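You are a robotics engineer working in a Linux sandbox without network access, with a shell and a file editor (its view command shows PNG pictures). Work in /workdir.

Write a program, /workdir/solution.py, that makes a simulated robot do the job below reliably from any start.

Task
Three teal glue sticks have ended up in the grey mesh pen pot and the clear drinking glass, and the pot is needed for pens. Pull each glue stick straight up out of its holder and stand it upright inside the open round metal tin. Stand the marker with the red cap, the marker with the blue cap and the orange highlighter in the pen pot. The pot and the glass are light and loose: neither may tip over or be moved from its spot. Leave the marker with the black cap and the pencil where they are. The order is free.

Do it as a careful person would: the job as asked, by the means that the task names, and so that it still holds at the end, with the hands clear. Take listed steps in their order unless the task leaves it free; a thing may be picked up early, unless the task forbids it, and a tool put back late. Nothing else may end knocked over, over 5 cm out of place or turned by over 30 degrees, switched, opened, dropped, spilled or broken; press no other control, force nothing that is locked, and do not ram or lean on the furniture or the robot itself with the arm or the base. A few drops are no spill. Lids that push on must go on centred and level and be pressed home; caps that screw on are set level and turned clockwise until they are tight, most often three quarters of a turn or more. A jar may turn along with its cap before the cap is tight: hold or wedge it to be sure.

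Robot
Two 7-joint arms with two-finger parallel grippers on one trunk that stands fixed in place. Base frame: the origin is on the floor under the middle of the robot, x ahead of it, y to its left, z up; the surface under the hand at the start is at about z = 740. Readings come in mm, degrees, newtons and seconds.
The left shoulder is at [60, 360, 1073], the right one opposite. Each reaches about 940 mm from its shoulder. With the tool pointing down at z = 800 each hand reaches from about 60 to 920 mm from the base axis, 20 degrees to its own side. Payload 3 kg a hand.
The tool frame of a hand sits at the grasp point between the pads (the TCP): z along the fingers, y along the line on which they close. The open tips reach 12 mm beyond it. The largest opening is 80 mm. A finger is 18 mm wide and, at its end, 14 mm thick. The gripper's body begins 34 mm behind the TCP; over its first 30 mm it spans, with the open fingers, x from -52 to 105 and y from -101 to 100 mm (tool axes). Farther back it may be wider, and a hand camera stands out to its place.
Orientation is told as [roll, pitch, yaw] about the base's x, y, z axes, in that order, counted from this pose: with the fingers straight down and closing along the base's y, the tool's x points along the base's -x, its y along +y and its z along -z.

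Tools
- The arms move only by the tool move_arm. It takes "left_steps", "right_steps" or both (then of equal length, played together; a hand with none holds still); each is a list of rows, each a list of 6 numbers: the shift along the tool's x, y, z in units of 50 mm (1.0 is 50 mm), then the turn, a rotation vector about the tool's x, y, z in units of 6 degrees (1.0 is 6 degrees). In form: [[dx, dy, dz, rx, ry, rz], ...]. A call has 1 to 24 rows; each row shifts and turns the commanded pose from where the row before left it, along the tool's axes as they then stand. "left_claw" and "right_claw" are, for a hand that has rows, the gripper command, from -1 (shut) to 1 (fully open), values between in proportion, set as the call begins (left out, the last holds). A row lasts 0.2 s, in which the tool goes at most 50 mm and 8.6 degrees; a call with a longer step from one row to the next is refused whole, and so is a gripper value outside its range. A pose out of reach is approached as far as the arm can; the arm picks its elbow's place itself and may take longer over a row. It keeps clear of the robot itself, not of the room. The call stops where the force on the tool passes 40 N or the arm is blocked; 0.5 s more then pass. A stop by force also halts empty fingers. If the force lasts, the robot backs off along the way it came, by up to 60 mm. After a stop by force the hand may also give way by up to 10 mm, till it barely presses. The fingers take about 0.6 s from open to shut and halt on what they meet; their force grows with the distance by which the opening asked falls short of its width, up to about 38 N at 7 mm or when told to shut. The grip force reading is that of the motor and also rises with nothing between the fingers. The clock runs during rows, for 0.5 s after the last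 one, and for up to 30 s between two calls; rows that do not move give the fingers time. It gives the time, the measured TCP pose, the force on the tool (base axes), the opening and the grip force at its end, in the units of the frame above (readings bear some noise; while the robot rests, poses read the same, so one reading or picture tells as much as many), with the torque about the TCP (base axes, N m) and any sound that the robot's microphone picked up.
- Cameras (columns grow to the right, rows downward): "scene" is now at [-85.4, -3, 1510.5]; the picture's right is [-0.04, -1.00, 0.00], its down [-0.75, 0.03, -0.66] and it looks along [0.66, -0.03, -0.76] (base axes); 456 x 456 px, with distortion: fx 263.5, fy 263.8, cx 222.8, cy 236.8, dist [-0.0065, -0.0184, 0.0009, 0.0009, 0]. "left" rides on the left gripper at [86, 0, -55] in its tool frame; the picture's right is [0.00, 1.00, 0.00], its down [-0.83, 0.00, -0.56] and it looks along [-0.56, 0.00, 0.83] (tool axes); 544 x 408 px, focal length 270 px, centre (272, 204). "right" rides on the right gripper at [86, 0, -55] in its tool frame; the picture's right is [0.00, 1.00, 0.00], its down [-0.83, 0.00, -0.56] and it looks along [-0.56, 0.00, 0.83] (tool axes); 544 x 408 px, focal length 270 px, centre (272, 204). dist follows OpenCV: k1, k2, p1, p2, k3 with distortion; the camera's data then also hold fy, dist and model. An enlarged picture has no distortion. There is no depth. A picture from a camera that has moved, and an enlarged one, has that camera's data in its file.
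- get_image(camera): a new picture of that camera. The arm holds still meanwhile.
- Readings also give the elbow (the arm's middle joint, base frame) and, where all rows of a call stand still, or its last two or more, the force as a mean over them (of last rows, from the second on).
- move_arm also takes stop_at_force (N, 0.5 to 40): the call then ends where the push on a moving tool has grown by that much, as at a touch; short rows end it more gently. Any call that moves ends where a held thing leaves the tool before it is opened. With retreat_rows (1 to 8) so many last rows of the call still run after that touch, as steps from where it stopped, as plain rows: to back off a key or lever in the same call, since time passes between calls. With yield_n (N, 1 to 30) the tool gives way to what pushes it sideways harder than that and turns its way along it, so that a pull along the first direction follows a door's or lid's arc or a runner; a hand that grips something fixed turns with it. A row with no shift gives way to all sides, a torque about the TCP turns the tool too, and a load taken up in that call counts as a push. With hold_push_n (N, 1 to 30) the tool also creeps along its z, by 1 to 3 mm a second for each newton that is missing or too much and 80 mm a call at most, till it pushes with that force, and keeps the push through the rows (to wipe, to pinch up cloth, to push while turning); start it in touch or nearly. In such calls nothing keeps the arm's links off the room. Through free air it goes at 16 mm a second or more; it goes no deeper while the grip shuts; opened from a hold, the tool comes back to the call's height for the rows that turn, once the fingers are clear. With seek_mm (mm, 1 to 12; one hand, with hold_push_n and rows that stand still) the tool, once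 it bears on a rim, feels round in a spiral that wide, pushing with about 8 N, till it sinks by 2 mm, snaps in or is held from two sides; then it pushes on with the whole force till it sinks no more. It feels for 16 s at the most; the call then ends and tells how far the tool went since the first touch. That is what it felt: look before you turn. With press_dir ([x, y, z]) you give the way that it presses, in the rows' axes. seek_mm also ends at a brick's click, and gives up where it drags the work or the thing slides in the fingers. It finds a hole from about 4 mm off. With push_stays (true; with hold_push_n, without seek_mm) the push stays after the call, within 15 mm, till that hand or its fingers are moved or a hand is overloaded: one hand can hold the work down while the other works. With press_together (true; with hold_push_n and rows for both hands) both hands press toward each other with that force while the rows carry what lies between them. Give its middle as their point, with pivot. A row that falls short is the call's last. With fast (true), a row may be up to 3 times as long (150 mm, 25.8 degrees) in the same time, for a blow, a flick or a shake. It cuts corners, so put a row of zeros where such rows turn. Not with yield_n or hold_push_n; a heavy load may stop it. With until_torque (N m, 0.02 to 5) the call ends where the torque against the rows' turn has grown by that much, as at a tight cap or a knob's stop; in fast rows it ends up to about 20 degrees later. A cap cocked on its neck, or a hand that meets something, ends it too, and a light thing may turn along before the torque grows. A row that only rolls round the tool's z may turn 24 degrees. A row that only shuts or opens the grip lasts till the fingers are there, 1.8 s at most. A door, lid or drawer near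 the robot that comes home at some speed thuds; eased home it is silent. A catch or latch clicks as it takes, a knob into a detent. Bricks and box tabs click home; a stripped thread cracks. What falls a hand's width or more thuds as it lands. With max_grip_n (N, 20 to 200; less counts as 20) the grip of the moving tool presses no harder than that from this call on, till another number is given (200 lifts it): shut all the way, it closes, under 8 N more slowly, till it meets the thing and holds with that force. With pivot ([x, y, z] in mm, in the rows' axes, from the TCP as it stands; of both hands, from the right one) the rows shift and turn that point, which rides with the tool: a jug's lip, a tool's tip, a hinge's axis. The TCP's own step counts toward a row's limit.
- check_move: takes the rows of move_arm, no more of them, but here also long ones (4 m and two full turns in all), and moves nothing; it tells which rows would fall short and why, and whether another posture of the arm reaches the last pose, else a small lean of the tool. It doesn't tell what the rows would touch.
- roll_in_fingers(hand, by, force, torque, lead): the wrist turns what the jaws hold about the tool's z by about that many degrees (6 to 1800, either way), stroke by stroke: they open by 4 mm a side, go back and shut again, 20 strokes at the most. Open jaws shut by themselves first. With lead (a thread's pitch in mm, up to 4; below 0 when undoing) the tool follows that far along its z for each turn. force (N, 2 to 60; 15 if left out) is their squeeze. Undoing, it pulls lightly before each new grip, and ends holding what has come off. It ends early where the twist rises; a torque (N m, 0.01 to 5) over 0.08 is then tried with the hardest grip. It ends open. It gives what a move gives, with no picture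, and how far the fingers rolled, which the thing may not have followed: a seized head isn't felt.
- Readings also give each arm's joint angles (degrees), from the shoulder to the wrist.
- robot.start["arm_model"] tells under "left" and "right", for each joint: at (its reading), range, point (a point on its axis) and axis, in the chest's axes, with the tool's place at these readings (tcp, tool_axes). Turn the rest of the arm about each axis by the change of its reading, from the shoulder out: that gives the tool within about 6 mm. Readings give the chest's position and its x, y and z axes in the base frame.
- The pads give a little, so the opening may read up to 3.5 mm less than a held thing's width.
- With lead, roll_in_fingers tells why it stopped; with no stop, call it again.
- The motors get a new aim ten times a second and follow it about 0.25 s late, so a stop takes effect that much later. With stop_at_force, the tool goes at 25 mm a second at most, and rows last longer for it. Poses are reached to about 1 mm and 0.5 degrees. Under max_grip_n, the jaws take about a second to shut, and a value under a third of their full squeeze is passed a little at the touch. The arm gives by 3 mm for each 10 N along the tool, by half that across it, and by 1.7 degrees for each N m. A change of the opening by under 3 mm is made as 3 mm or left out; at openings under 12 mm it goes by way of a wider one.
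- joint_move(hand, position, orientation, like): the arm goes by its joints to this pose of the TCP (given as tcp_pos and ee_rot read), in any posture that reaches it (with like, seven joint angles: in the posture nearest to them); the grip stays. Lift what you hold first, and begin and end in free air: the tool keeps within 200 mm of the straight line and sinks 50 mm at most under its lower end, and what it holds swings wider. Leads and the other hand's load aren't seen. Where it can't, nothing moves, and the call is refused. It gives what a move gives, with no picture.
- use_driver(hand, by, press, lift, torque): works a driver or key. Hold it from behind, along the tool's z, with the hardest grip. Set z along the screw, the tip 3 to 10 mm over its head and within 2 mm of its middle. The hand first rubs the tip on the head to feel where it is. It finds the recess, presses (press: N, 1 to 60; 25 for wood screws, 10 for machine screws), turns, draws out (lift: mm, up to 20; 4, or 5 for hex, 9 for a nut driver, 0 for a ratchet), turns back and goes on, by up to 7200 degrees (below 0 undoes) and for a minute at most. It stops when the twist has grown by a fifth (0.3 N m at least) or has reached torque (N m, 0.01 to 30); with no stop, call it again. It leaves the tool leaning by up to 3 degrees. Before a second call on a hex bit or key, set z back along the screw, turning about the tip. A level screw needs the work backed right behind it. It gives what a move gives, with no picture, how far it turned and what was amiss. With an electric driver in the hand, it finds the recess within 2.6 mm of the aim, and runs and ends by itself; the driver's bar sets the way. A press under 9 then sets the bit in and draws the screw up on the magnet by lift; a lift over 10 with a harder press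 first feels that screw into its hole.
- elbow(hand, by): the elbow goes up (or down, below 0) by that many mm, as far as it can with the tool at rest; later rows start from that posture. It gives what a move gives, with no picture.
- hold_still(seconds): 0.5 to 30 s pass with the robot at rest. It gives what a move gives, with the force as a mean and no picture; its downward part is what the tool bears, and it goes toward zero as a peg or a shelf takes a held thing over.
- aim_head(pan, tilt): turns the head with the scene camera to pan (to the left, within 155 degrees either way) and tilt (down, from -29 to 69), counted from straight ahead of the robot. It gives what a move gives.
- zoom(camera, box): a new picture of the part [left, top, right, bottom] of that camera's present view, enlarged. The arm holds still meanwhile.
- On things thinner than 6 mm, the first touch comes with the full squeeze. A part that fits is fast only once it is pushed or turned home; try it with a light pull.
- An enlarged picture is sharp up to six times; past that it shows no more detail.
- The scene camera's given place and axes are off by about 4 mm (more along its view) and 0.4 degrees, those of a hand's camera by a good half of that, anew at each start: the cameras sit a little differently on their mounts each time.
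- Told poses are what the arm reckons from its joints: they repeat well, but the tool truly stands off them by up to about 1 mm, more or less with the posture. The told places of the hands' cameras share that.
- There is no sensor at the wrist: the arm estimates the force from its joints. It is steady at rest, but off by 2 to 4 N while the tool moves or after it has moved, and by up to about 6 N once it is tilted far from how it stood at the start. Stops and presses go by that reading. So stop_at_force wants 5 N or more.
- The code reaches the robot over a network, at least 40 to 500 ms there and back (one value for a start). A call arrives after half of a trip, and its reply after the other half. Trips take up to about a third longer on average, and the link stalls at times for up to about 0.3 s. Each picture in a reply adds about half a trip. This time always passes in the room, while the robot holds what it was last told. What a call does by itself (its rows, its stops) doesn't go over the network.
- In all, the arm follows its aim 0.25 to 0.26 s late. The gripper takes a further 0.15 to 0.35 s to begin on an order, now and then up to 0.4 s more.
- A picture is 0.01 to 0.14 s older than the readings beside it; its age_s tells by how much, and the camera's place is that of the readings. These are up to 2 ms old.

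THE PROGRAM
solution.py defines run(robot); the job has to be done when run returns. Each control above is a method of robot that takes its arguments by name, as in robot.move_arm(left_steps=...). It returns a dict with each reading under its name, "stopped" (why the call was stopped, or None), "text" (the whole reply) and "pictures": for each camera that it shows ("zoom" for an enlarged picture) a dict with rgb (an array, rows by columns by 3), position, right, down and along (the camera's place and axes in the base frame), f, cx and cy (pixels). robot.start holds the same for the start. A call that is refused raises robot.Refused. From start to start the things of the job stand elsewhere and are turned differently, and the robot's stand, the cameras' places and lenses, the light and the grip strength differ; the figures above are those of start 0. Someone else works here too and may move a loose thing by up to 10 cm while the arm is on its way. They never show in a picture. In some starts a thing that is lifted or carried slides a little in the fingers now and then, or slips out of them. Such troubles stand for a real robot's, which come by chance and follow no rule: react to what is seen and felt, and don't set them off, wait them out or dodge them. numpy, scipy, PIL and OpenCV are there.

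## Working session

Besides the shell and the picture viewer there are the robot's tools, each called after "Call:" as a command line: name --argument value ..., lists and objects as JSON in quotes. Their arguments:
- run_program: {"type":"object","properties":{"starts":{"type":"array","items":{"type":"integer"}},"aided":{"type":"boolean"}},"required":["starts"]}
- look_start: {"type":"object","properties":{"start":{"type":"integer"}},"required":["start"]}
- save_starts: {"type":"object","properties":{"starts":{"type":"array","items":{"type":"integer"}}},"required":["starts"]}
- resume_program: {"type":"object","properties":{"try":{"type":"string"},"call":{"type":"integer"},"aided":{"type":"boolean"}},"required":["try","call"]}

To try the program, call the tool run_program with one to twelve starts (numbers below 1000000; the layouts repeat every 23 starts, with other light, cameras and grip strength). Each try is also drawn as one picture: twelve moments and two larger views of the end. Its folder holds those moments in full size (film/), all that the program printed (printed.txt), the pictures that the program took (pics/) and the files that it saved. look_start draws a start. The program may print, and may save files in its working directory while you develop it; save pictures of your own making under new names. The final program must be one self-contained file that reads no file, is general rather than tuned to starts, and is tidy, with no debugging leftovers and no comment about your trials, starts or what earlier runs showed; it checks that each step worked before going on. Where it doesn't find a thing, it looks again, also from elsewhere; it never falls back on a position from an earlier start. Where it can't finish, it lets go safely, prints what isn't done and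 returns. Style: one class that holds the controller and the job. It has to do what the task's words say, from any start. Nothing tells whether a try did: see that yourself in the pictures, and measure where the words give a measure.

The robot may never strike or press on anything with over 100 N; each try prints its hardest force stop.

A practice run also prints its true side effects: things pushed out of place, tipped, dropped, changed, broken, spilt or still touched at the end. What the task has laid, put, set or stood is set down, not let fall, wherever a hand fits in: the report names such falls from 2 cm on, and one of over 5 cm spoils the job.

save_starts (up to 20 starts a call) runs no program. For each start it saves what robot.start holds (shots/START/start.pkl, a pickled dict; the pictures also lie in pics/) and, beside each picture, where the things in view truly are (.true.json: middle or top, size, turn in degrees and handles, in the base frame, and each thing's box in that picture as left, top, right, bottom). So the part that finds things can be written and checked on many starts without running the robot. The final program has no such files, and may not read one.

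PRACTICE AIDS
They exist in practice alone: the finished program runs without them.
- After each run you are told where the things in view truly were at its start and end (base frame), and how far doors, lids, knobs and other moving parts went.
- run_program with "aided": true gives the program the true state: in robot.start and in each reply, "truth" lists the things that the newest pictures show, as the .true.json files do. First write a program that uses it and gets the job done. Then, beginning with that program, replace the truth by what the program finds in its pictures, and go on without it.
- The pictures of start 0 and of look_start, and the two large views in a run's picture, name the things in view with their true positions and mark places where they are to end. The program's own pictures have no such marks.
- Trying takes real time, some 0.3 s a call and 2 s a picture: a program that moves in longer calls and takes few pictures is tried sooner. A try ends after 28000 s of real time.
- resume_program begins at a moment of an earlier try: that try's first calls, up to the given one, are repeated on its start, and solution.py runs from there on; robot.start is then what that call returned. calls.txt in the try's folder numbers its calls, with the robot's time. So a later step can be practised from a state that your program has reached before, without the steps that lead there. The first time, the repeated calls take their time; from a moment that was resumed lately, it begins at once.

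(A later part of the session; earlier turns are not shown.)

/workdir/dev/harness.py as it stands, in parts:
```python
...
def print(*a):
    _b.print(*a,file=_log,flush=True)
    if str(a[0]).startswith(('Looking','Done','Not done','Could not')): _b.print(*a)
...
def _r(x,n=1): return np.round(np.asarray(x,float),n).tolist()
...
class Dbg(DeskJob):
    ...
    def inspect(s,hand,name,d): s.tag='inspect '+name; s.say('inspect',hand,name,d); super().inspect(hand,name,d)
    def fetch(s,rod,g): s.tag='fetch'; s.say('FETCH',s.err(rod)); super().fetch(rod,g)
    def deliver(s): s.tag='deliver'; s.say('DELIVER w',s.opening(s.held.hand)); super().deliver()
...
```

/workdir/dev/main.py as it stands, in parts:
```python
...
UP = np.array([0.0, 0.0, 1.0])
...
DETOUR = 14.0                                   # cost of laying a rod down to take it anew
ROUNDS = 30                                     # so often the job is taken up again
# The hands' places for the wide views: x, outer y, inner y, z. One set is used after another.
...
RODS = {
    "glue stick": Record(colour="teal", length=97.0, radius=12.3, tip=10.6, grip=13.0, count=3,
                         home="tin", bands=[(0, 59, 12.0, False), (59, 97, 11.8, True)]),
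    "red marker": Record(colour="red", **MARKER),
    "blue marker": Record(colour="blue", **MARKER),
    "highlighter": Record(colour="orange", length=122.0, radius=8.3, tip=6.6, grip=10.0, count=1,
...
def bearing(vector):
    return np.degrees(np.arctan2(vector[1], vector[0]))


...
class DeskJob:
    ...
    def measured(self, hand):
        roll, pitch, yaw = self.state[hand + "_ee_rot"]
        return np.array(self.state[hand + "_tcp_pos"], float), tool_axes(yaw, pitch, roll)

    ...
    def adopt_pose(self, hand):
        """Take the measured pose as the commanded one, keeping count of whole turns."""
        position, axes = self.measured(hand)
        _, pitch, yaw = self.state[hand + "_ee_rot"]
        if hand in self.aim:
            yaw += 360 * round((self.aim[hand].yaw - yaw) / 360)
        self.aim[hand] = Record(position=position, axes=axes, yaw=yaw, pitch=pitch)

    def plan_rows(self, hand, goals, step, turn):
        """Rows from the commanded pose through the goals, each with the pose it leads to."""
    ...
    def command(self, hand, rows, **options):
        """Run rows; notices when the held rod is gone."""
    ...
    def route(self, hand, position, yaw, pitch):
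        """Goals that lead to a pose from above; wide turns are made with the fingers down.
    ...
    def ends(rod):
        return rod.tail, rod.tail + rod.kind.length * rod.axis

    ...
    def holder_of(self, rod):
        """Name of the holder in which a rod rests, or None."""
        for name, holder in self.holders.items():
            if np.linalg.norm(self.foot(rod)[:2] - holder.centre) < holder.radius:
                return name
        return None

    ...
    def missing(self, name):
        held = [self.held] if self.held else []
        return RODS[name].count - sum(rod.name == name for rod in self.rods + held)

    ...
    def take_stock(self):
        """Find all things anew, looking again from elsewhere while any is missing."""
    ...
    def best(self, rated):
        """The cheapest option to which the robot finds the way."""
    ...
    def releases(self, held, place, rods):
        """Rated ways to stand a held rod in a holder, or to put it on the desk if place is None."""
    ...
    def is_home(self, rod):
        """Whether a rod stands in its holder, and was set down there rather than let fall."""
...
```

```bash
cd /workdir/dev; cat > stress.py <<'E'


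# ---- practice only: let go of each rod once in mid-carry, to exercise the recoveries
class Dbg(Dbg):
    drops=None
    def hover(s,place):
        if s.drops is None:
            s.drops={n:k.count for n,k in RODS.items()}; s.rng=np.random.default_rng(int(abs(s.start_poses['left'][0][0])*10)); s.fresh=True
        held=s.held
        if s.fresh and s.drops[held.name]>0 and place:
            spot=s.best(s.releases(held,place,s.rods))
            if spot:
                s.drops[held.name]-=1; s.fresh=False; h=held.hand
                rows=[r for r,_ in s.plan_rows(h,s.route(h,spot.position+spot.hover*UP,spot.yaw,spot.pitch),24,6)]
                k=int(s.rng.integers(0 if held.kind.home=='tin' else len(rows)//2,max(len(rows)-2,1)))
                for f in range(0,k,24): s.command(h,rows[f:min(f+24,k)])
                s.held=None
                s.command(h,rows[k:k+4],**{h+'_claw':(held.width+14)/40-1}); s.adopt_pose(h)
                raise RuntimeError(f'TEST DROP {held.name} row {k}/{len(rows)} at {_r(s.measured(h)[0],0)}')
        return super().hover(place)
    def deliver(s):
        super().deliver(); s.fresh=True
E
sed -i 's/^ROUNDS = 30 /ROUNDS = 30 /' main.py
python3 - <<'E'
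s=open('/workdir/dev/harness.py').read()
if 'TRUTH' not in s:
    s=s.replace("    def nothing","")
    s=s.replace("    def fetch(s,rod,g):","""    def take_stock(s):
        super().take_stock()
        print('     STOCK',[ (r.name[:4],s.holder_of(r),_r(np.mean(s.ends(r),0)[:2]-s.holders['pot'].centre,0),round(float(np.degrees(np.arcsin(np.clip(r.axis[2],-1,1))))),round(float(bearing(r.axis)))) for r in s.rods if not s.is_home(r)],'missing',[n for n in RODS if s.missing(n)]) # TRUTH
    def fetch(s,rod,g):""")
    open('/workdir/dev/harness.py','w').write(s)
E
cat main.py harness.py stress.py > ../solution.py; python3 -c "import ast;ast.parse(open('/workdir/solution.py').read())"; cp main.py main_022.py
```

```text
(no output)
```

Call:
run_program --starts '[46,50,53,60,57,51,61,62]' --aided true

```text
start 46: the program ran to its end; ended at 1972 s after 1189 calls; force stops 0; side effects: glue stick tipped; glue stick was dropped, not set down; glue stick was let fall 12 cm into its place; picture: runs/022_start46/film.png
truly, at the start (base frame, mm): glue stick middle [725.0, -50.0, 792.0], turned -90.0 degrees; tin top [670.0, -223.0, 744.0], turned -158.0 degrees; glue stick middle [755.0, -50.0, 792.0], turned -90.0 degrees; glue stick middle [730.0, -400.0, 800.0], turned -90.0 degrees; marker pen middle [652.0, 79.0, 749.0], turned -124.0 degrees; pen pot middle [740.0, -50.0, 789.0], turned -90.0 degrees; highlighter middle [599.0, 368.0, 748.0], turned 81.0 degrees; marker pen middle [710.0, 292.0, 749.0], turned 7.0 degrees; tumbler middle [730.0, -400.0, 786.0], turned -90.0 degrees; cable tin middle [670.0, -223.0, 775.0], turned -158.0 degrees; clear cables sticker middle [869.0, -244.0, 740.0], turned -106.0 degrees; backing of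 the cables sticker middle [872.0, -235.0, 740.0], turned -106.0 degrees
truly, at the end (base frame, mm): glue stick middle [641.0, -205.0, 792.0], turned -145.0 degrees; tin top [670.0, -223.0, 744.0], turned -158.0 degrees; glue stick middle [702.0, -223.0, 792.0], turned -80.0 degrees; glue stick middle [747.0, -301.0, 753.0], turned -39.0 degrees; marker pen middle [733.0, -71.0, 811.0], turned -138.0 degrees; pen pot middle [740.0, -51.0, 789.0], turned -90.0 degrees; highlighter middle [761.0, -47.0, 805.0], turned -85.0 degrees; marker pen middle [728.0, -33.0, 811.0], turned -65.0 degrees; tumbler middle [730.0, -400.0, 786.0], turned -90.0 degrees; cable tin middle [670.0, -223.0, 775.0], turned -158.0 degrees
truly, parts that move: printer scan button slides from 0 (shut) to 2 (open) mm: -0 at the start, -0 to -0 on the way, -0 at the end; printer test button slides from 0 (shut) to 2 (open) mm: -0 at the start, -0 to -0 on the way, -0 at the end; printer power button slides from 0 (shut) to 2 (open) mm: -0 at the start, -0 to -0 on the way, -0 at the end; printer copy button slides from 0 (shut) to 2 (open) mm: -0 at the start, -0 to -0 on the way, -0 at the end; printer stop button slides from 0 (shut) to 2 (open) mm: -0 at the start, -0 to -0 on the way, -0 at the end; printer paper flap turns from 0 (shut) to 90 (open) degrees: 90 at the start, 90 to 90 on the way, 90 at the end
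Looking again: the glue stick left the fingers.
Looking again: the glue stick left the fingers.
Looking again: TEST DROP glue stick row 1/10 at [717.0, -138.0, 960.0].
Looking again: TEST DROP glue stick row 4/13 at [680.0, -272.0, 960.0].
Looking again: TEST DROP highlighter row 31/56 at [697.0, 150.0, 1012.0].
Looking again: the blue marker left the fingers.
Looking again: the blue marker was put on the desk for a better grip.
Looking again: TEST DROP glue stick row 10/45 at [662.0, 33.0, 984.0].
Looking again: the glue stick was put on the desk for a better grip.
Looking again: the glue stick left the fingers.
Looking again: the glue stick was put on the desk for a better grip.
Not done: glue stick not seen.

start 50: the program ran to its end; ended at 1557 s after 911 calls; force stops 0; side effects: glue stick tipped; glue stick was dropped, not set down; glue stick was let fall 16 cm into its place; picture: runs/022_start50/film.png
truly, at the start (base frame, mm): glue stick middle [675.0, 0.0, 792.0], turned -90.0 degrees; tin top [626.0, -144.0, 744.0], turned -90.0 degrees; glue stick middle [705.0, 0.0, 792.0], turned -90.0 degrees; glue stick middle [680.0, -350.0, 800.0], turned -90.0 degrees; marker pen middle [575.0, -5.0, 749.0], turned 145.0 degrees; pen pot middle [690.0, 0.0, 789.0], turned -90.0 degrees; highlighter middle [537.0, 286.0, 748.0], turned 120.0 degrees; marker pen middle [658.0, 230.0, 749.0], turned 119.0 degrees; tumbler middle [680.0, -350.0, 786.0], turned -90.0 degrees; cable tin middle [626.0, -144.0, 775.0], turned -90.0 degrees
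truly, at the end (base frame, mm): glue stick middle [658.0, -143.0, 792.0], turned -69.0 degrees; tin top [626.0, -144.0, 744.0], turned -90.0 degrees; glue stick middle [627.0, -149.0, 757.0], turned 178.0 degrees; glue stick middle [592.0, -145.0, 792.0], turned -67.0 degrees; marker pen middle [664.0, -103.0, 820.0], turned 127.0 degrees; pen pot middle [690.0, 0.0, 789.0], turned -90.0 degrees; highlighter middle [682.0, -18.0, 805.0], turned -113.0 degrees; marker pen middle [710.0, 3.0, 811.0], turned 116.0 degrees; tumbler middle [680.0, -350.0, 786.0], turned -90.0 degrees; cable tin middle [626.0, -144.0, 775.0], turned -90.0 degrees; printer power button middle [876.0, 486.0, 913.0], slid to -0.0 (shut 0.0, open 2.0)
truly, parts that move: printer power button slides from 0 (shut) to 2 (open) mm: -0 at the start, -0 to -0 on the way, -0 at the end; printer copy button slides from 0 (shut) to 2 (open) mm: -0 at the start, -0 to -0 on the way, -0 at the end; printer stop button slides from 0 (shut) to 2 (open) mm: -0 at the start, -0 to -0 on the way, -0 at the end; printer scan button slides from 0 (shut) to 2 (open) mm: -0 at the start, -0 to -0 on the way, -0 at the end; printer test button slides from 0 (shut) to 2 (open) mm: -0 at the start, -0 to -0 on the way, -0 at the end
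Looking again: TEST DROP glue stick row 0/11 at [673.0, -59.0, 975.0].
Looking again: TEST DROP glue stick row 5/9 at [607.0, -112.0, 949.0].
Looking again: TEST DROP red marker row 18/24 at [682.0, -23.0, 1000.0].
Looking again: TEST DROP blue marker row 15/28 at [698.0, 94.0, 1016.0].
Looking again: the fingers did not close on the red marker.
Looking again: the blue marker left the fingers.
Looking again: the blue marker left the fingers.
Looking again: the fingers did not close on the red marker.
Not done: red marker not seen; glue stick not stood in the tin.

start 53: the program ran to its end; ended at 1640 s after 887 calls; force stops 0; side effects: glue tipped; glue was dropped, not set down; highlighter was dropped, not set down; marker was dropped, not set down; marker was dropped, not set down; glue stick was let fall 18 cm into its place; picture: runs/022_start53/film.png
truly, at the start (base frame, mm): glue stick middle [725.0, 0.0, 792.0], turned -90.0 degrees; tin top [650.0, -193.0, 744.0], turned 107.0 degrees; glue stick middle [755.0, 0.0, 792.0], turned -90.0 degrees; glue stick middle [730.0, -350.0, 800.0], turned -90.0 degrees; marker pen middle [652.0, 53.0, 749.0], turned 72.0 degrees; pen pot middle [740.0, 0.0, 789.0], turned -90.0 degrees; highlighter middle [627.0, 265.0, 748.0], turned -120.0 degrees; marker pen middle [733.0, 233.0, 749.0], turned -69.0 degrees; tumbler middle [730.0, -350.0, 786.0], turned -90.0 degrees; cable tin middle [650.0, -193.0, 775.0], turned 107.0 degrees
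truly, at the end (base frame, mm): glue stick middle [748.0, -145.0, 753.0], turned -149.0 degrees; tin top [650.0, -193.0, 744.0], turned 107.0 degrees; glue stick middle [685.0, -194.0, 792.0], turned -80.0 degrees; glue stick middle [635.0, -165.0, 792.0], turned -65.0 degrees; marker pen middle [732.0, -20.0, 811.0], turned 86.0 degrees; pen pot middle [740.0, 0.0, 789.0], turned -90.0 degrees; highlighter middle [723.0, 0.0, 805.0], turned 78.0 degrees; marker pen middle [738.0, 20.0, 811.0], turned -93.0 degrees; tumbler middle [730.0, -350.0, 786.0], turned -90.0 degrees; cable tin middle [650.0, -193.0, 775.0], turned 107.0 degrees
truly, parts that move: printer test button slides from 0 (shut) to 2 (open) mm: -0 at the start, -0 to -0 on the way, -0 at the end; printer power button slides from 0 (shut) to 2 (open) mm: -0 at the start, -0 to -0 on the way, -0 at the end; printer copy button slides from 0 (shut) to 2 (open) mm: -0 at the start, -0 to -0 on the way, -0 at the end; printer scan button slides from 0 (shut) to 2 (open) mm: -0 at the start, -0 to -0 on the way, -0 at the end; printer stop button slides from 0 (shut) to 2 (open) mm: -0 at the start, -0 to -0 on the way, -0 at the end
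Looking again: TEST DROP glue stick row 3/13 at [708.0, -96.0, 955.0].
Looking again: TEST DROP glue stick row 3/13 at [676.0, -248.0, 982.0].
Looking again: TEST DROP red marker row 38/52 at [717.0, 4.0, 1016.0].
Looking again: the highlighter is not where it was.
Looking again: TEST DROP highlighter row 30/53 at [726.0, 99.0, 1012.0].
Looking again: TEST DROP blue marker row 15/27 at [745.0, 98.0, 1016.0].
Not done: glue stick not seen.

start 60: the program ran to its end; ended at 867 s after 478 calls; force stops 0; side effects: none; picture: runs/022_start60/film.png
truly, at the start (base frame, mm): glue stick middle [675.0, 0.0, 792.0], turned -90.0 degrees; tin top [665.0, -189.0, 744.0], turned 178.0 degrees; glue stick middle [705.0, 0.0, 792.0], turned -90.0 degrees; glue stick middle [680.0, -350.0, 800.0], turned -90.0 degrees; marker pen middle [550.0, 82.0, 749.0], turned -70.0 degrees; pen pot middle [690.0, 0.0, 789.0], turned -90.0 degrees; highlighter middle [661.0, 170.0, 748.0], turned 64.0 degrees; marker pen middle [695.0, 385.0, 749.0], turned 104.0 degrees; tumbler middle [680.0, -350.0, 786.0], turned -90.0 degrees; cable tin middle [665.0, -189.0, 775.0], turned 178.0 degrees; clear cables sticker middle [819.0, -194.0, 740.0], turned -106.0 degrees; backing of the cables sticker middle [822.0, -185.0, 740.0], turned -106.0 degrees; lake photo middle [827.0, -365.0, 740.0], turned -84.0 degrees
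truly, at the end (base frame, mm): glue stick middle [650.0, -218.0, 792.0], turned -92.0 degrees; tin top [665.0, -190.0, 744.0], turned 177.0 degrees; glue stick middle [696.0, -190.0, 792.0], turned -80.0 degrees; glue stick middle [647.0, -161.0, 792.0], turned -100.0 degrees; marker pen middle [681.0, -22.0, 811.0], turned 174.0 degrees; pen pot middle [690.0, 0.0, 789.0], turned -90.0 degrees; highlighter middle [711.0, 2.0, 805.0], turned -10.0 degrees; marker pen middle [677.0, 16.0, 811.0], turned 111.0 degrees; tumbler middle [680.0, -350.0, 786.0], turned -90.0 degrees; cable tin middle [665.0, -190.0, 775.0], turned 177.0 degrees; printer power button middle [876.0, 486.0, 913.0], slid to -0.0 (shut 0.0, open 2.0)
truly, parts that move: printer power button slides from 0 (shut) to 2 (open) mm: -0 at the start, -0 to -0 on the way, -0 at the end; printer copy button slides from 0 (shut) to 2 (open) mm: -0 at the start, -0 to -0 on the way, -0 at the end; printer stop button slides from 0 (shut) to 2 (open) mm: -0 at the start, -0 to -0 on the way, -0 at the end; printer scan button slides from 0 (shut) to 2 (open) mm: -0 at the start, -0 to -0 on the way, -0 at the end; printer test button slides from 0 (shut) to 2 (open) mm: -0 at the start, -0 to -0 on the way, -0 at the end; printer paper flap turns from 0 (shut) to 90 (open) degrees: 90 at the start, 90 to 90 on the way, 90 at the end; printer tray extension slides from 0 (shut) to 82 (open) mm: 0 at the start, 0 to 0 on the way, 0 at the end
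Looking again: TEST DROP glue stick row 5/12 at [695.0, -141.0, 949.0].
Looking again: TEST DROP glue stick row 0/10 at [668.0, -280.0, 960.0].
Looking again: TEST DROP glue stick row 4/11 at [656.0, -195.0, 970.0].
Looking again: TEST DROP red marker row 22/26 at [685.0, -26.0, 1002.0].
Looking again: TEST DROP highlighter row 27/44 at [704.0, 57.0, 890.0].
Looking again: TEST DROP blue marker row 20/24 at [675.0, 25.0, 1003.0].
Done.

start 57: the program ran to its end; ended at 578 s after 274 calls; force stops 0; side effects: glue tipped; glue stick tipped; glue stick tipped; glue is still touched; glue stick was dropped, not set down; glue stick was let fall 17 cm into its place; picture: runs/022_start57/film.png
truly, at the start (base frame, mm): glue stick middle [625.0, 50.0, 792.0], turned -90.0 degrees; tin top [553.0, -110.0, 744.0], turned -100.0 degrees; glue stick middle [655.0, 50.0, 792.0], turned -90.0 degrees; glue stick middle [630.0, -300.0, 800.0], turned -90.0 degrees; marker pen middle [576.0, 243.0, 749.0], turned -151.0 degrees; pen pot middle [640.0, 50.0, 789.0], turned -90.0 degrees; highlighter middle [647.0, 449.0, 748.0], turned -49.0 degrees; marker pen middle [702.0, 295.0, 749.0], turned -90.0 degrees; tumbler middle [630.0, -300.0, 786.0], turned -90.0 degrees; printer scan button middle [861.0, 492.0, 913.0], slid to -0.0 (shut 0.0, open 2.0); printer test button middle [878.0, 470.0, 913.0], slid to -0.0 (shut 0.0, open 2.0); printer stop button middle [896.0, 448.0, 913.0], slid to -0.0 (shut 0.0, open 2.0); cable tin middle [553.0, -110.0, 775.0], turned -100.0 degrees; backing of the hello sticker middle [772.0, 340.0, 740.0], turned -77.0 degrees; clear hello sticker middle [774.0, 331.0, 740.0], turned -77.0 degrees; clear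 cables sticker middle [769.0, -144.0, 740.0], turned -106.0 degrees
truly, at the end (base frame, mm): glue stick middle [452.0, -391.0, 1079.0], turned 111.0 degrees; tin top [552.0, -109.0, 744.0], turned -100.0 degrees; glue stick middle [552.0, -91.0, 757.0], turned -136.0 degrees; glue stick middle [527.0, -106.0, 756.0], turned -138.0 degrees; marker pen middle [576.0, 243.0, 749.0], turned -151.0 degrees; pen pot middle [640.0, 50.0, 789.0], turned -90.0 degrees; highlighter middle [647.0, 449.0, 748.0], turned -49.0 degrees; marker pen middle [702.0, 295.0, 749.0], turned -90.0 degrees; tumbler middle [630.0, -300.0, 786.0], turned -90.0 degrees; printer copy button middle [844.0, 514.0, 913.0], slid to -0.0 (shut 0.0, open 2.0); cable tin middle [552.0, -109.0, 775.0], turned -100.0 degrees
truly, parts that move: printer scan button slides from 0 (shut) to 2 (open) mm: -0 at the start, -0 to -0 on the way, -0 at the end; printer test button slides from 0 (shut) to 2 (open) mm: -0 at the start, -0 to -0 on the way, -0 at the end; printer stop button slides from 0 (shut) to 2 (open) mm: -0 at the start, -0 to -0 on the way, -0 at the end; printer copy button slides from 0 (shut) to 2 (open) mm: -0 at the start, -0 to -0 on the way, -0 at the end; printer power button slides from 0 (shut) to 2 (open) mm: -0 at the start, -0 to -0 on the way, -0 at the end
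Looking again: TEST DROP glue stick row 3/12 at [605.0, -48.0, 949.0].
Looking again: TEST DROP glue stick row 5/14 at [566.0, -148.0, 979.0].
Looking again: the glue stick met something on its way down.
Looking again: the glue stick met something on its way down.
Looking again: it found no way there; nothing moved.
Looking again: it found no way there; nothing moved.
Looking again: it found no way there; nothing moved.
Looking again: it found no way there; nothing moved.
Looking again: it found no way there; nothing moved.
Looking again: it found no way there; nothing moved.
Looking again: it found no way there; nothing moved.
Looking again: it found no way there; nothing moved.
Looking again: it found no way there; nothing moved.
Looking again: it found no way there; nothing moved.
Looking again: it found no way there; nothing moved.
Looking again: it found no way there; nothing moved.
Looking again: it found no way there; nothing moved.
Looking again: it found no way there; nothing moved.
Looking again: it found no way there; nothing moved.
Looking again: it found no way there; nothing moved.
Looking again: it found no way there; nothing moved.
Looking again: it found no way there; nothing moved.
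Looking again: it found no way there; nothing moved.
Looking again: it found no way there; nothing moved.
Looking again: it found no way there; nothing moved.
Looking again: it found no way there; nothing moved.
Looking again: it found no way there; nothing moved.
Looking again: it found no way there; nothing moved.
Looking again: it found no way there; nothing moved.
Looking again: it found no way there; nothing moved.
Could not                                                                                    ~~~~~~~~~~~~~~^^
  File "solution.py", line 1206, in lay_downs
    rated = self.releases(self.held, None, self.rods)
  File "solution.py", line 1191, in releases
    costs = [0.03 * abs(y - self.holders[kind.home].centre[1]) + 0.1 * max(x - 650, 0)
                            ~~~~~~~~~~~~^^^^^^^^^^^
KeyError: 'tin'

start 51: the program ran to its end; ended at 1983 s after 1067 calls; force stops 2, the hardest at 50 N; side effects: glue tipped; glue stick tipped; glue stick was dropped, not set down; glue was dropped, not set down; glue stick was let fall 13 cm into its place; picture: runs/022_start51/film.png
truly, at the start (base frame, mm): glue stick middle [725.0, -50.0, 792.0], turned -90.0 degrees; tin top [664.0, -194.0, 744.0], turned 82.0 degrees; glue stick middle [755.0, -50.0, 792.0], turned -90.0 degrees; glue stick middle [730.0, -400.0, 800.0], turned -90.0 degrees; marker pen middle [598.0, -21.0, 749.0], turned -123.0 degrees; pen pot middle [740.0, -50.0, 789.0], turned -90.0 degrees; highlighter middle [612.0, 170.0, 748.0], turned -99.0 degrees; marker pen middle [663.0, 367.0, 749.0], turned -90.0 degrees; tumbler middle [730.0, -400.0, 786.0], turned -90.0 degrees; cable tin middle [664.0, -194.0, 775.0], turned 82.0 degrees
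truly, at the end (base frame, mm): glue stick middle [660.0, -170.0, 756.0], turned 45.0 degrees; tin top [664.0, -197.0, 744.0], turned 82.0 degrees; glue stick middle [620.0, -204.0, 757.0], turned -171.0 degrees; glue stick middle [665.0, -227.0, 792.0], turned -140.0 degrees; marker pen middle [742.0, -74.0, 811.0], turned 104.0 degrees; pen pot middle [745.0, -56.0, 789.0], turned -90.0 degrees; highlighter middle [770.0, -47.0, 805.0], turned 105.0 degrees; marker pen middle [730.0, -43.0, 811.0], turned 170.0 degrees; tumbler middle [730.0, -400.0, 786.0], turned -90.0 degrees; cable tin middle [664.0, -197.0, 775.0], turned 82.0 degrees
truly, parts that move: printer scan button slides from 0 (shut) to 2 (open) mm: -0 at the start, -0 to -0 on the way, -0 at the end; printer test button slides from 0 (shut) to 2 (open) mm: -0 at the start, -0 to -0 on the way, -0 at the end; printer power button slides from 0 (shut) to 2 (open) mm: -0 at the start, -0 to -0 on the way, -0 at the end; printer copy button slides from 0 (shut) to 2 (open) mm: -0 at the start, -0 to -0 on the way, -0 at the end; top pedestal drawer slides from 0 (shut) to 455 (open) mm: 0 at the start, 0 to 0 on the way, 0 at the end; printer stop button slides from 0 (shut) to 2 (open) mm: -0 at the start, -0 to -0 on the way, -0 at the end; printer paper flap turns from 0 (shut) to 90 (open) degrees: 90 at the start, 90 to 90 on the way, 90 at the end; printer tray extension slides from 0 (shut) to 82 (open) mm: 0 at the start, 0 to 0 on the way, 0 at the end
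Looking again: TEST DROP glue stick row 2/10 at [712.0, -142.0, 961.0].
Looking again: TEST DROP glue stick row 8/17 at [683.0, -276.0, 960.0].
Looking again: the red marker is not where it was.
Looking again: TEST DROP red marker row 27/44 at [702.0, -31.0, 920.0].
Looking again: the red marker was drawn into the open.
Looking again: TEST DROP highlighter row 19/25 at [756.0, -29.0, 1021.0].
Looking again: TEST DROP blue marker row 39/50 at [722.0, -4.0, 974.0].
Looking again: the tin is not where it was.
Looking again: the right hand cannot get at the glue stick.
Looking again: the right hand fell short: stopped in row 9 (right hand): the force on the tool passed its limit at 40 N (the readings are from after the stop); the commanded pose is now the measured one.
Looking again: the right hand fell short: stopped in row 9 (right hand): the force on the tool passed its limit at 50 N (the readings are from after the stop); the commanded pose is now the measured one.
Looking again: the tin is not where it was.
Looking again: TEST DROP glue stick row 8/17 at [642.0, -211.0, 970.0].
Looking again: the tin is not where it was.
Looking again: the tin is not where it was.
Looking again: the right hand cannot get at the glue stick.
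Looking again: the tin is not where it was.
Not done: glue stick not stood in the tin; glue stick not stood in the tin.

start 61: the program ran to its end; ended at 1865 s after 997 calls; force stops 0; side effects: glue tipped; glue stick tipped; glue on the floor; glue was dropped, not set down; glue stick was let fall 37 cm into its place; picture: runs/022_start61/film.png
truly, at the start (base frame, mm): glue stick middle [675.0, 0.0, 792.0], turned -90.0 degrees; tin top [612.0, -178.0, 744.0], turned 103.0 degrees; glue stick middle [705.0, 0.0, 792.0], turned -90.0 degrees; glue stick middle [680.0, -350.0, 800.0], turned -90.0 degrees; marker pen middle [621.0, 17.0, 749.0], turned 96.0 degrees; pen pot middle [690.0, 0.0, 789.0], turned -90.0 degrees; highlighter middle [564.0, 347.0, 748.0], turned 96.0 degrees; marker pen middle [629.0, 377.0, 749.0], turned 113.0 degrees; tumbler middle [680.0, -350.0, 786.0], turned -90.0 degrees; cable tin middle [612.0, -178.0, 775.0], turned 103.0 degrees; clear cables sticker middle [819.0, -194.0, 740.0], turned -106.0 degrees; backing of the cables sticker middle [822.0, -185.0, 740.0], turned -106.0 degrees; lake photo middle [827.0, -365.0, 740.0], turned -84.0 degrees; clear grow sticker middle [855.0, -31.0, 740.0], turned -59.0 degrees; backing of the grow sticker middle [850.0, -23.0, 740.0], turned -59.0 degrees
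truly, at the end (base frame, mm): glue stick middle [467.0, -459.0, 13.0], turned 108.0 degrees; tin top [612.0, -178.0, 744.0], turned 103.0 degrees; glue stick middle [644.0, -178.0, 792.0], turned -70.0 degrees; glue stick middle [593.0, -194.0, 757.0], turned -1.0 degrees; marker pen middle [682.0, -20.0, 811.0], turned 114.0 degrees; pen pot middle [690.0, -1.0, 789.0], turned -90.0 degrees; highlighter middle [678.0, 18.0, 805.0], turned 132.0 degrees; marker pen middle [714.0, 1.0, 811.0], turned -97.0 degrees; tumbler middle [680.0, -350.0, 786.0], turned -90.0 degrees; cable tin middle [612.0, -178.0, 775.0], turned 103.0 degrees; printer power button middle [876.0, 486.0, 913.0], slid to -0.0 (shut 0.0, open 2.0)
truly, parts that move: printer power button slides from 0 (shut) to 2 (open) mm: -0 at the start, -0 to -0 on the way, -0 at the end; printer copy button slides from 0 (shut) to 2 (open) mm: -0 at the start, -0 to -0 on the way, -0 at the end; printer scan button slides from 0 (shut) to 2 (open) mm: -0 at the start, -0 to -0 on the way, -0 at the end; printer test button slides from 0 (shut) to 2 (open) mm: -0 at the start, -0 to -0 on the way, -0 at the end; printer stop button slides from 0 (shut) to 2 (open) mm: -0 at the start, -0 to -0 on the way, -0 at the end; printer paper flap turns from 0 (shut) to 90 (open) degrees: 90 at the start, 90 to 90 on the way, 90 at the end
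Looking again: TEST DROP glue stick row 4/13 at [663.0, -99.0, 956.0].
Looking again: TEST DROP glue stick row 1/12 at [647.0, -271.0, 970.0].
Looking again: the glue stick was put on the desk for a better grip.
Looking again: TEST DROP glue stick row 23/40 at [602.0, -118.0, 929.0].
Looking again: the red marker left the fingers.
Looking again: TEST DROP highlighter row 21/26 at [711.0, 10.0, 1021.0].
Looking again: the blue marker left the fingers.
Looking again: the right hand cannot get at the glue stick.
Looking again: the tin is not where it was.
Looking again: the tin is not where it was.
Looking again: the tin is not where it was.
Looking again: the tin is not where it was.
Looking again: there is no room to put the glue stick down.
Looking again: there is no room to put the glue stick down.
Looking again: there is no room to put the glue stick down.
Looking again: there is no room to put the glue stick down.
Looking again: there is no room to put the glue stick down.
Looking again: there is no room to put the glue stick down.
Looking again: the glue stick left the fingers.
Not done: glue stick not seen; glue stick not stood in the tin.

start 62: the program ran to its end; ended at 1047 s after 535 calls; force stops 1, the hardest at 42 N; side effects: glue tipped; glue was dropped, not set down; glue stick was dropped, not set down; glue stick was let fall 15 cm into its place; glue stick was let fall 13 cm into its place; picture: runs/022_start62/film.png
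truly, at the start (base frame, mm): glue stick middle [675.0, 0.0, 792.0], turned -90.0 degrees; tin top [608.0, -199.0, 744.0], turned -1.0 degrees; glue stick middle [705.0, 0.0, 792.0], turned -90.0 degrees; glue stick middle [680.0, -350.0, 800.0], turned -90.0 degrees; marker pen middle [521.0, -27.0, 749.0], turned -89.0 degrees; pen pot middle [690.0, 0.0, 789.0], turned -90.0 degrees; highlighter middle [611.0, 110.0, 748.0], turned 29.0 degrees; marker pen middle [649.0, 400.0, 749.0], turned -178.0 degrees; tumbler middle [680.0, -350.0, 786.0], turned -90.0 degrees; printer copy button middle [894.0, 464.0, 913.0], slid to -0.0 (shut 0.0, open 2.0); cable tin middle [608.0, -199.0, 775.0], turned -1.0 degrees; printer power button middle [876.0, 486.0, 913.0], slid to -0.0 (shut 0.0, open 2.0); clear hello sticker middle [824.0, 281.0, 740.0], turned -77.0 degrees; backing of the hello sticker middle [822.0, 290.0, 740.0], turned -77.0 degrees; backing of the explore sticker middle [812.0, 128.0, 740.0], turned -97.0 degrees; clear explore sticker middle [811.0, 119.0, 740.0], turned -97.0 degrees
truly, at the end (base frame, mm): glue stick middle [610.0, -237.0, 756.0], turned -102.0 degrees; tin top [608.0, -199.0, 744.0], turned -1.0 degrees; glue stick middle [641.0, -200.0, 792.0], turned -70.0 degrees; glue stick middle [592.0, -193.0, 792.0], turned -90.0 degrees; marker pen middle [685.0, -18.0, 811.0], turned 95.0 degrees; pen pot middle [695.0, 3.0, 789.0], turned -93.0 degrees; highlighter middle [716.0, 6.0, 805.0], turned -103.0 degrees; marker pen middle [683.0, 23.0, 811.0], turned -74.0 degrees; tumbler middle [680.0, -350.0, 786.0], turned -90.0 degrees; cable tin middle [608.0, -199.0, 775.0], turned -1.0 degrees
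truly, parts that move: printer copy button slides from 0 (shut) to 2 (open) mm: -0 at the start, -0 to -0 on the way, -0 at the end; printer power button slides from 0 (shut) to 2 (open) mm: -0 at the start, -0 to -0 on the way, -0 at the end; printer stop button slides from 0 (shut) to 2 (open) mm: -0 at the start, -0 to -0 on the way, -0 at the end; printer scan button slides from 0 (shut) to 2 (open) mm: -0 at the start, -0 to -0 on the way, -0 at the end; printer test button slides from 0 (shut) to 2 (open) mm: -0 at the start, -0 to -0 on the way, -0 at the end; printer paper flap turns from 0 (shut) to 90 (open) degrees: 90 at the start, 90 to 90 on the way, 90 at the end
Looking again: TEST DROP glue stick row 4/13 at [660.0, -110.0, 950.0].
Looking again: TEST DROP glue stick row 10/13 at [592.0, -171.0, 952.0].
Looking again: the right hand fell short: stopped in row 8 (right hand): the force on the tool passed its limit at 42 N (the readings are from after the stop); the commanded pose is now the measured one.
Looking again: TEST DROP glue stick row 24/34 at [591.0, -208.0, 941.0].
Looking again: TEST DROP highlighter row 17/35 at [687.0, 35.0, 909.0].
Looking again: the highlighter is not where it was.
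Looking again: the blue marker left the fingers.
Not done: glue stick not stood in the tin.
```

```bash
cd /workdir/dev; ls -la; wc -l main.py; cat build.sh; ls ../runs | tail -30
```

```text
total 588
drwxr-xr-x 2 agent agent  4096 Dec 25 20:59 .
drwxr-xr-x 7 agent agent  4096 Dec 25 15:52 ..
-rw-r--r-- 1 agent agent  4110 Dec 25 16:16 base.py
-rwxr-xr-x 1 agent agent   256 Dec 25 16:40 build.sh
-rw-r--r-- 1 agent agent   184 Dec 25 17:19 calls.py
-rw-r--r-- 1 agent agent  2340 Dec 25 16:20 colours.py
-rw-r--r-- 1 agent agent  2975 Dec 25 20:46 exp1.py
-rw-r--r-- 1 agent agent  2032 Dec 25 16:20 fingers.py
-rw-r--r-- 1 agent agent  5766 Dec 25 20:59 harness.py
-rw-r--r-- 1 agent agent  1712 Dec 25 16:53 load.py
-rw-r--r-- 1 agent agent 74942 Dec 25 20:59 main.py
-rw-r--r-- 1 agent agent 57167 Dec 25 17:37 main_011.py
-rw-r--r-- 1 agent agent 64292 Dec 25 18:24 main_016.py
-rw-r--r-- 1 agent agent 65719 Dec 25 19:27 main_017.py
-rw-r--r-- 1 agent agent 73389 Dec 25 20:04 main_019.py
-rw-r--r-- 1 agent agent 73710 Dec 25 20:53 main_021.py
-rw-r--r-- 1 agent agent 74942 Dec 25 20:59 main_022.py
-rw-r--r-- 1 agent agent  1208 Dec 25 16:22 measure.py
-rw-r--r-- 1 agent agent  1335 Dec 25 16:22 measure2.py
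-rw-r--r-- 1 agent agent   645 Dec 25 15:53 mont.py
-rw-r--r-- 1 agent agent  1033 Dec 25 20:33 slips.py
-rw-r--r-- 1 agent agent  1147 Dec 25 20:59 stress.py
-rw-r--r-- 1 agent agent   801 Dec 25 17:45 t1.py
-rw-r--r-- 1 agent agent  1143 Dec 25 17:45 t2.py
-rw-r--r-- 1 agent agent  1841 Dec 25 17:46 t3.py
-rw-r--r-- 1 agent agent  2059 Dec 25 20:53 test_land.py
-rw-r--r-- 1 agent agent   822 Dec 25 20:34 test_map.py
-rw-r--r-- 1 agent agent  3284 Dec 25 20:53 test_plan.py
-rw-r--r-- 1 agent agent  1065 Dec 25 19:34 test_route.py
-rw-r--r-- 1 agent agent  1738 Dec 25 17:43 test_see.py
-rw-r--r-- 1 agent agent  1907 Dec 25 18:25 test_stick.py
1383 main.py
#!/bin/sh
cd /workdir
if [ "$1" = final ]; then cp dev/main.py solution.py; else cat dev/main.py dev/harness.py > solution.py; fi
python3 -m pyflakes solution.py 2>/dev/null; python3 -c "import ast;ast.parse(open('solution.py').read())"; wc -l solution.py
017_start5
017_start6
017_start8
018_start31
018_start35
018_start36
019_start46
019_start47
019_start48
019_start49
019_start50
019_start51
019_start52
019_start53
019_start55
019_start56
019_start57
019_start60
020_start1
020_start9
021_start1
021_start9
022_start46
022_start50
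022_start51
022_start53
022_start57
022_start60
022_start61
022_start62
```

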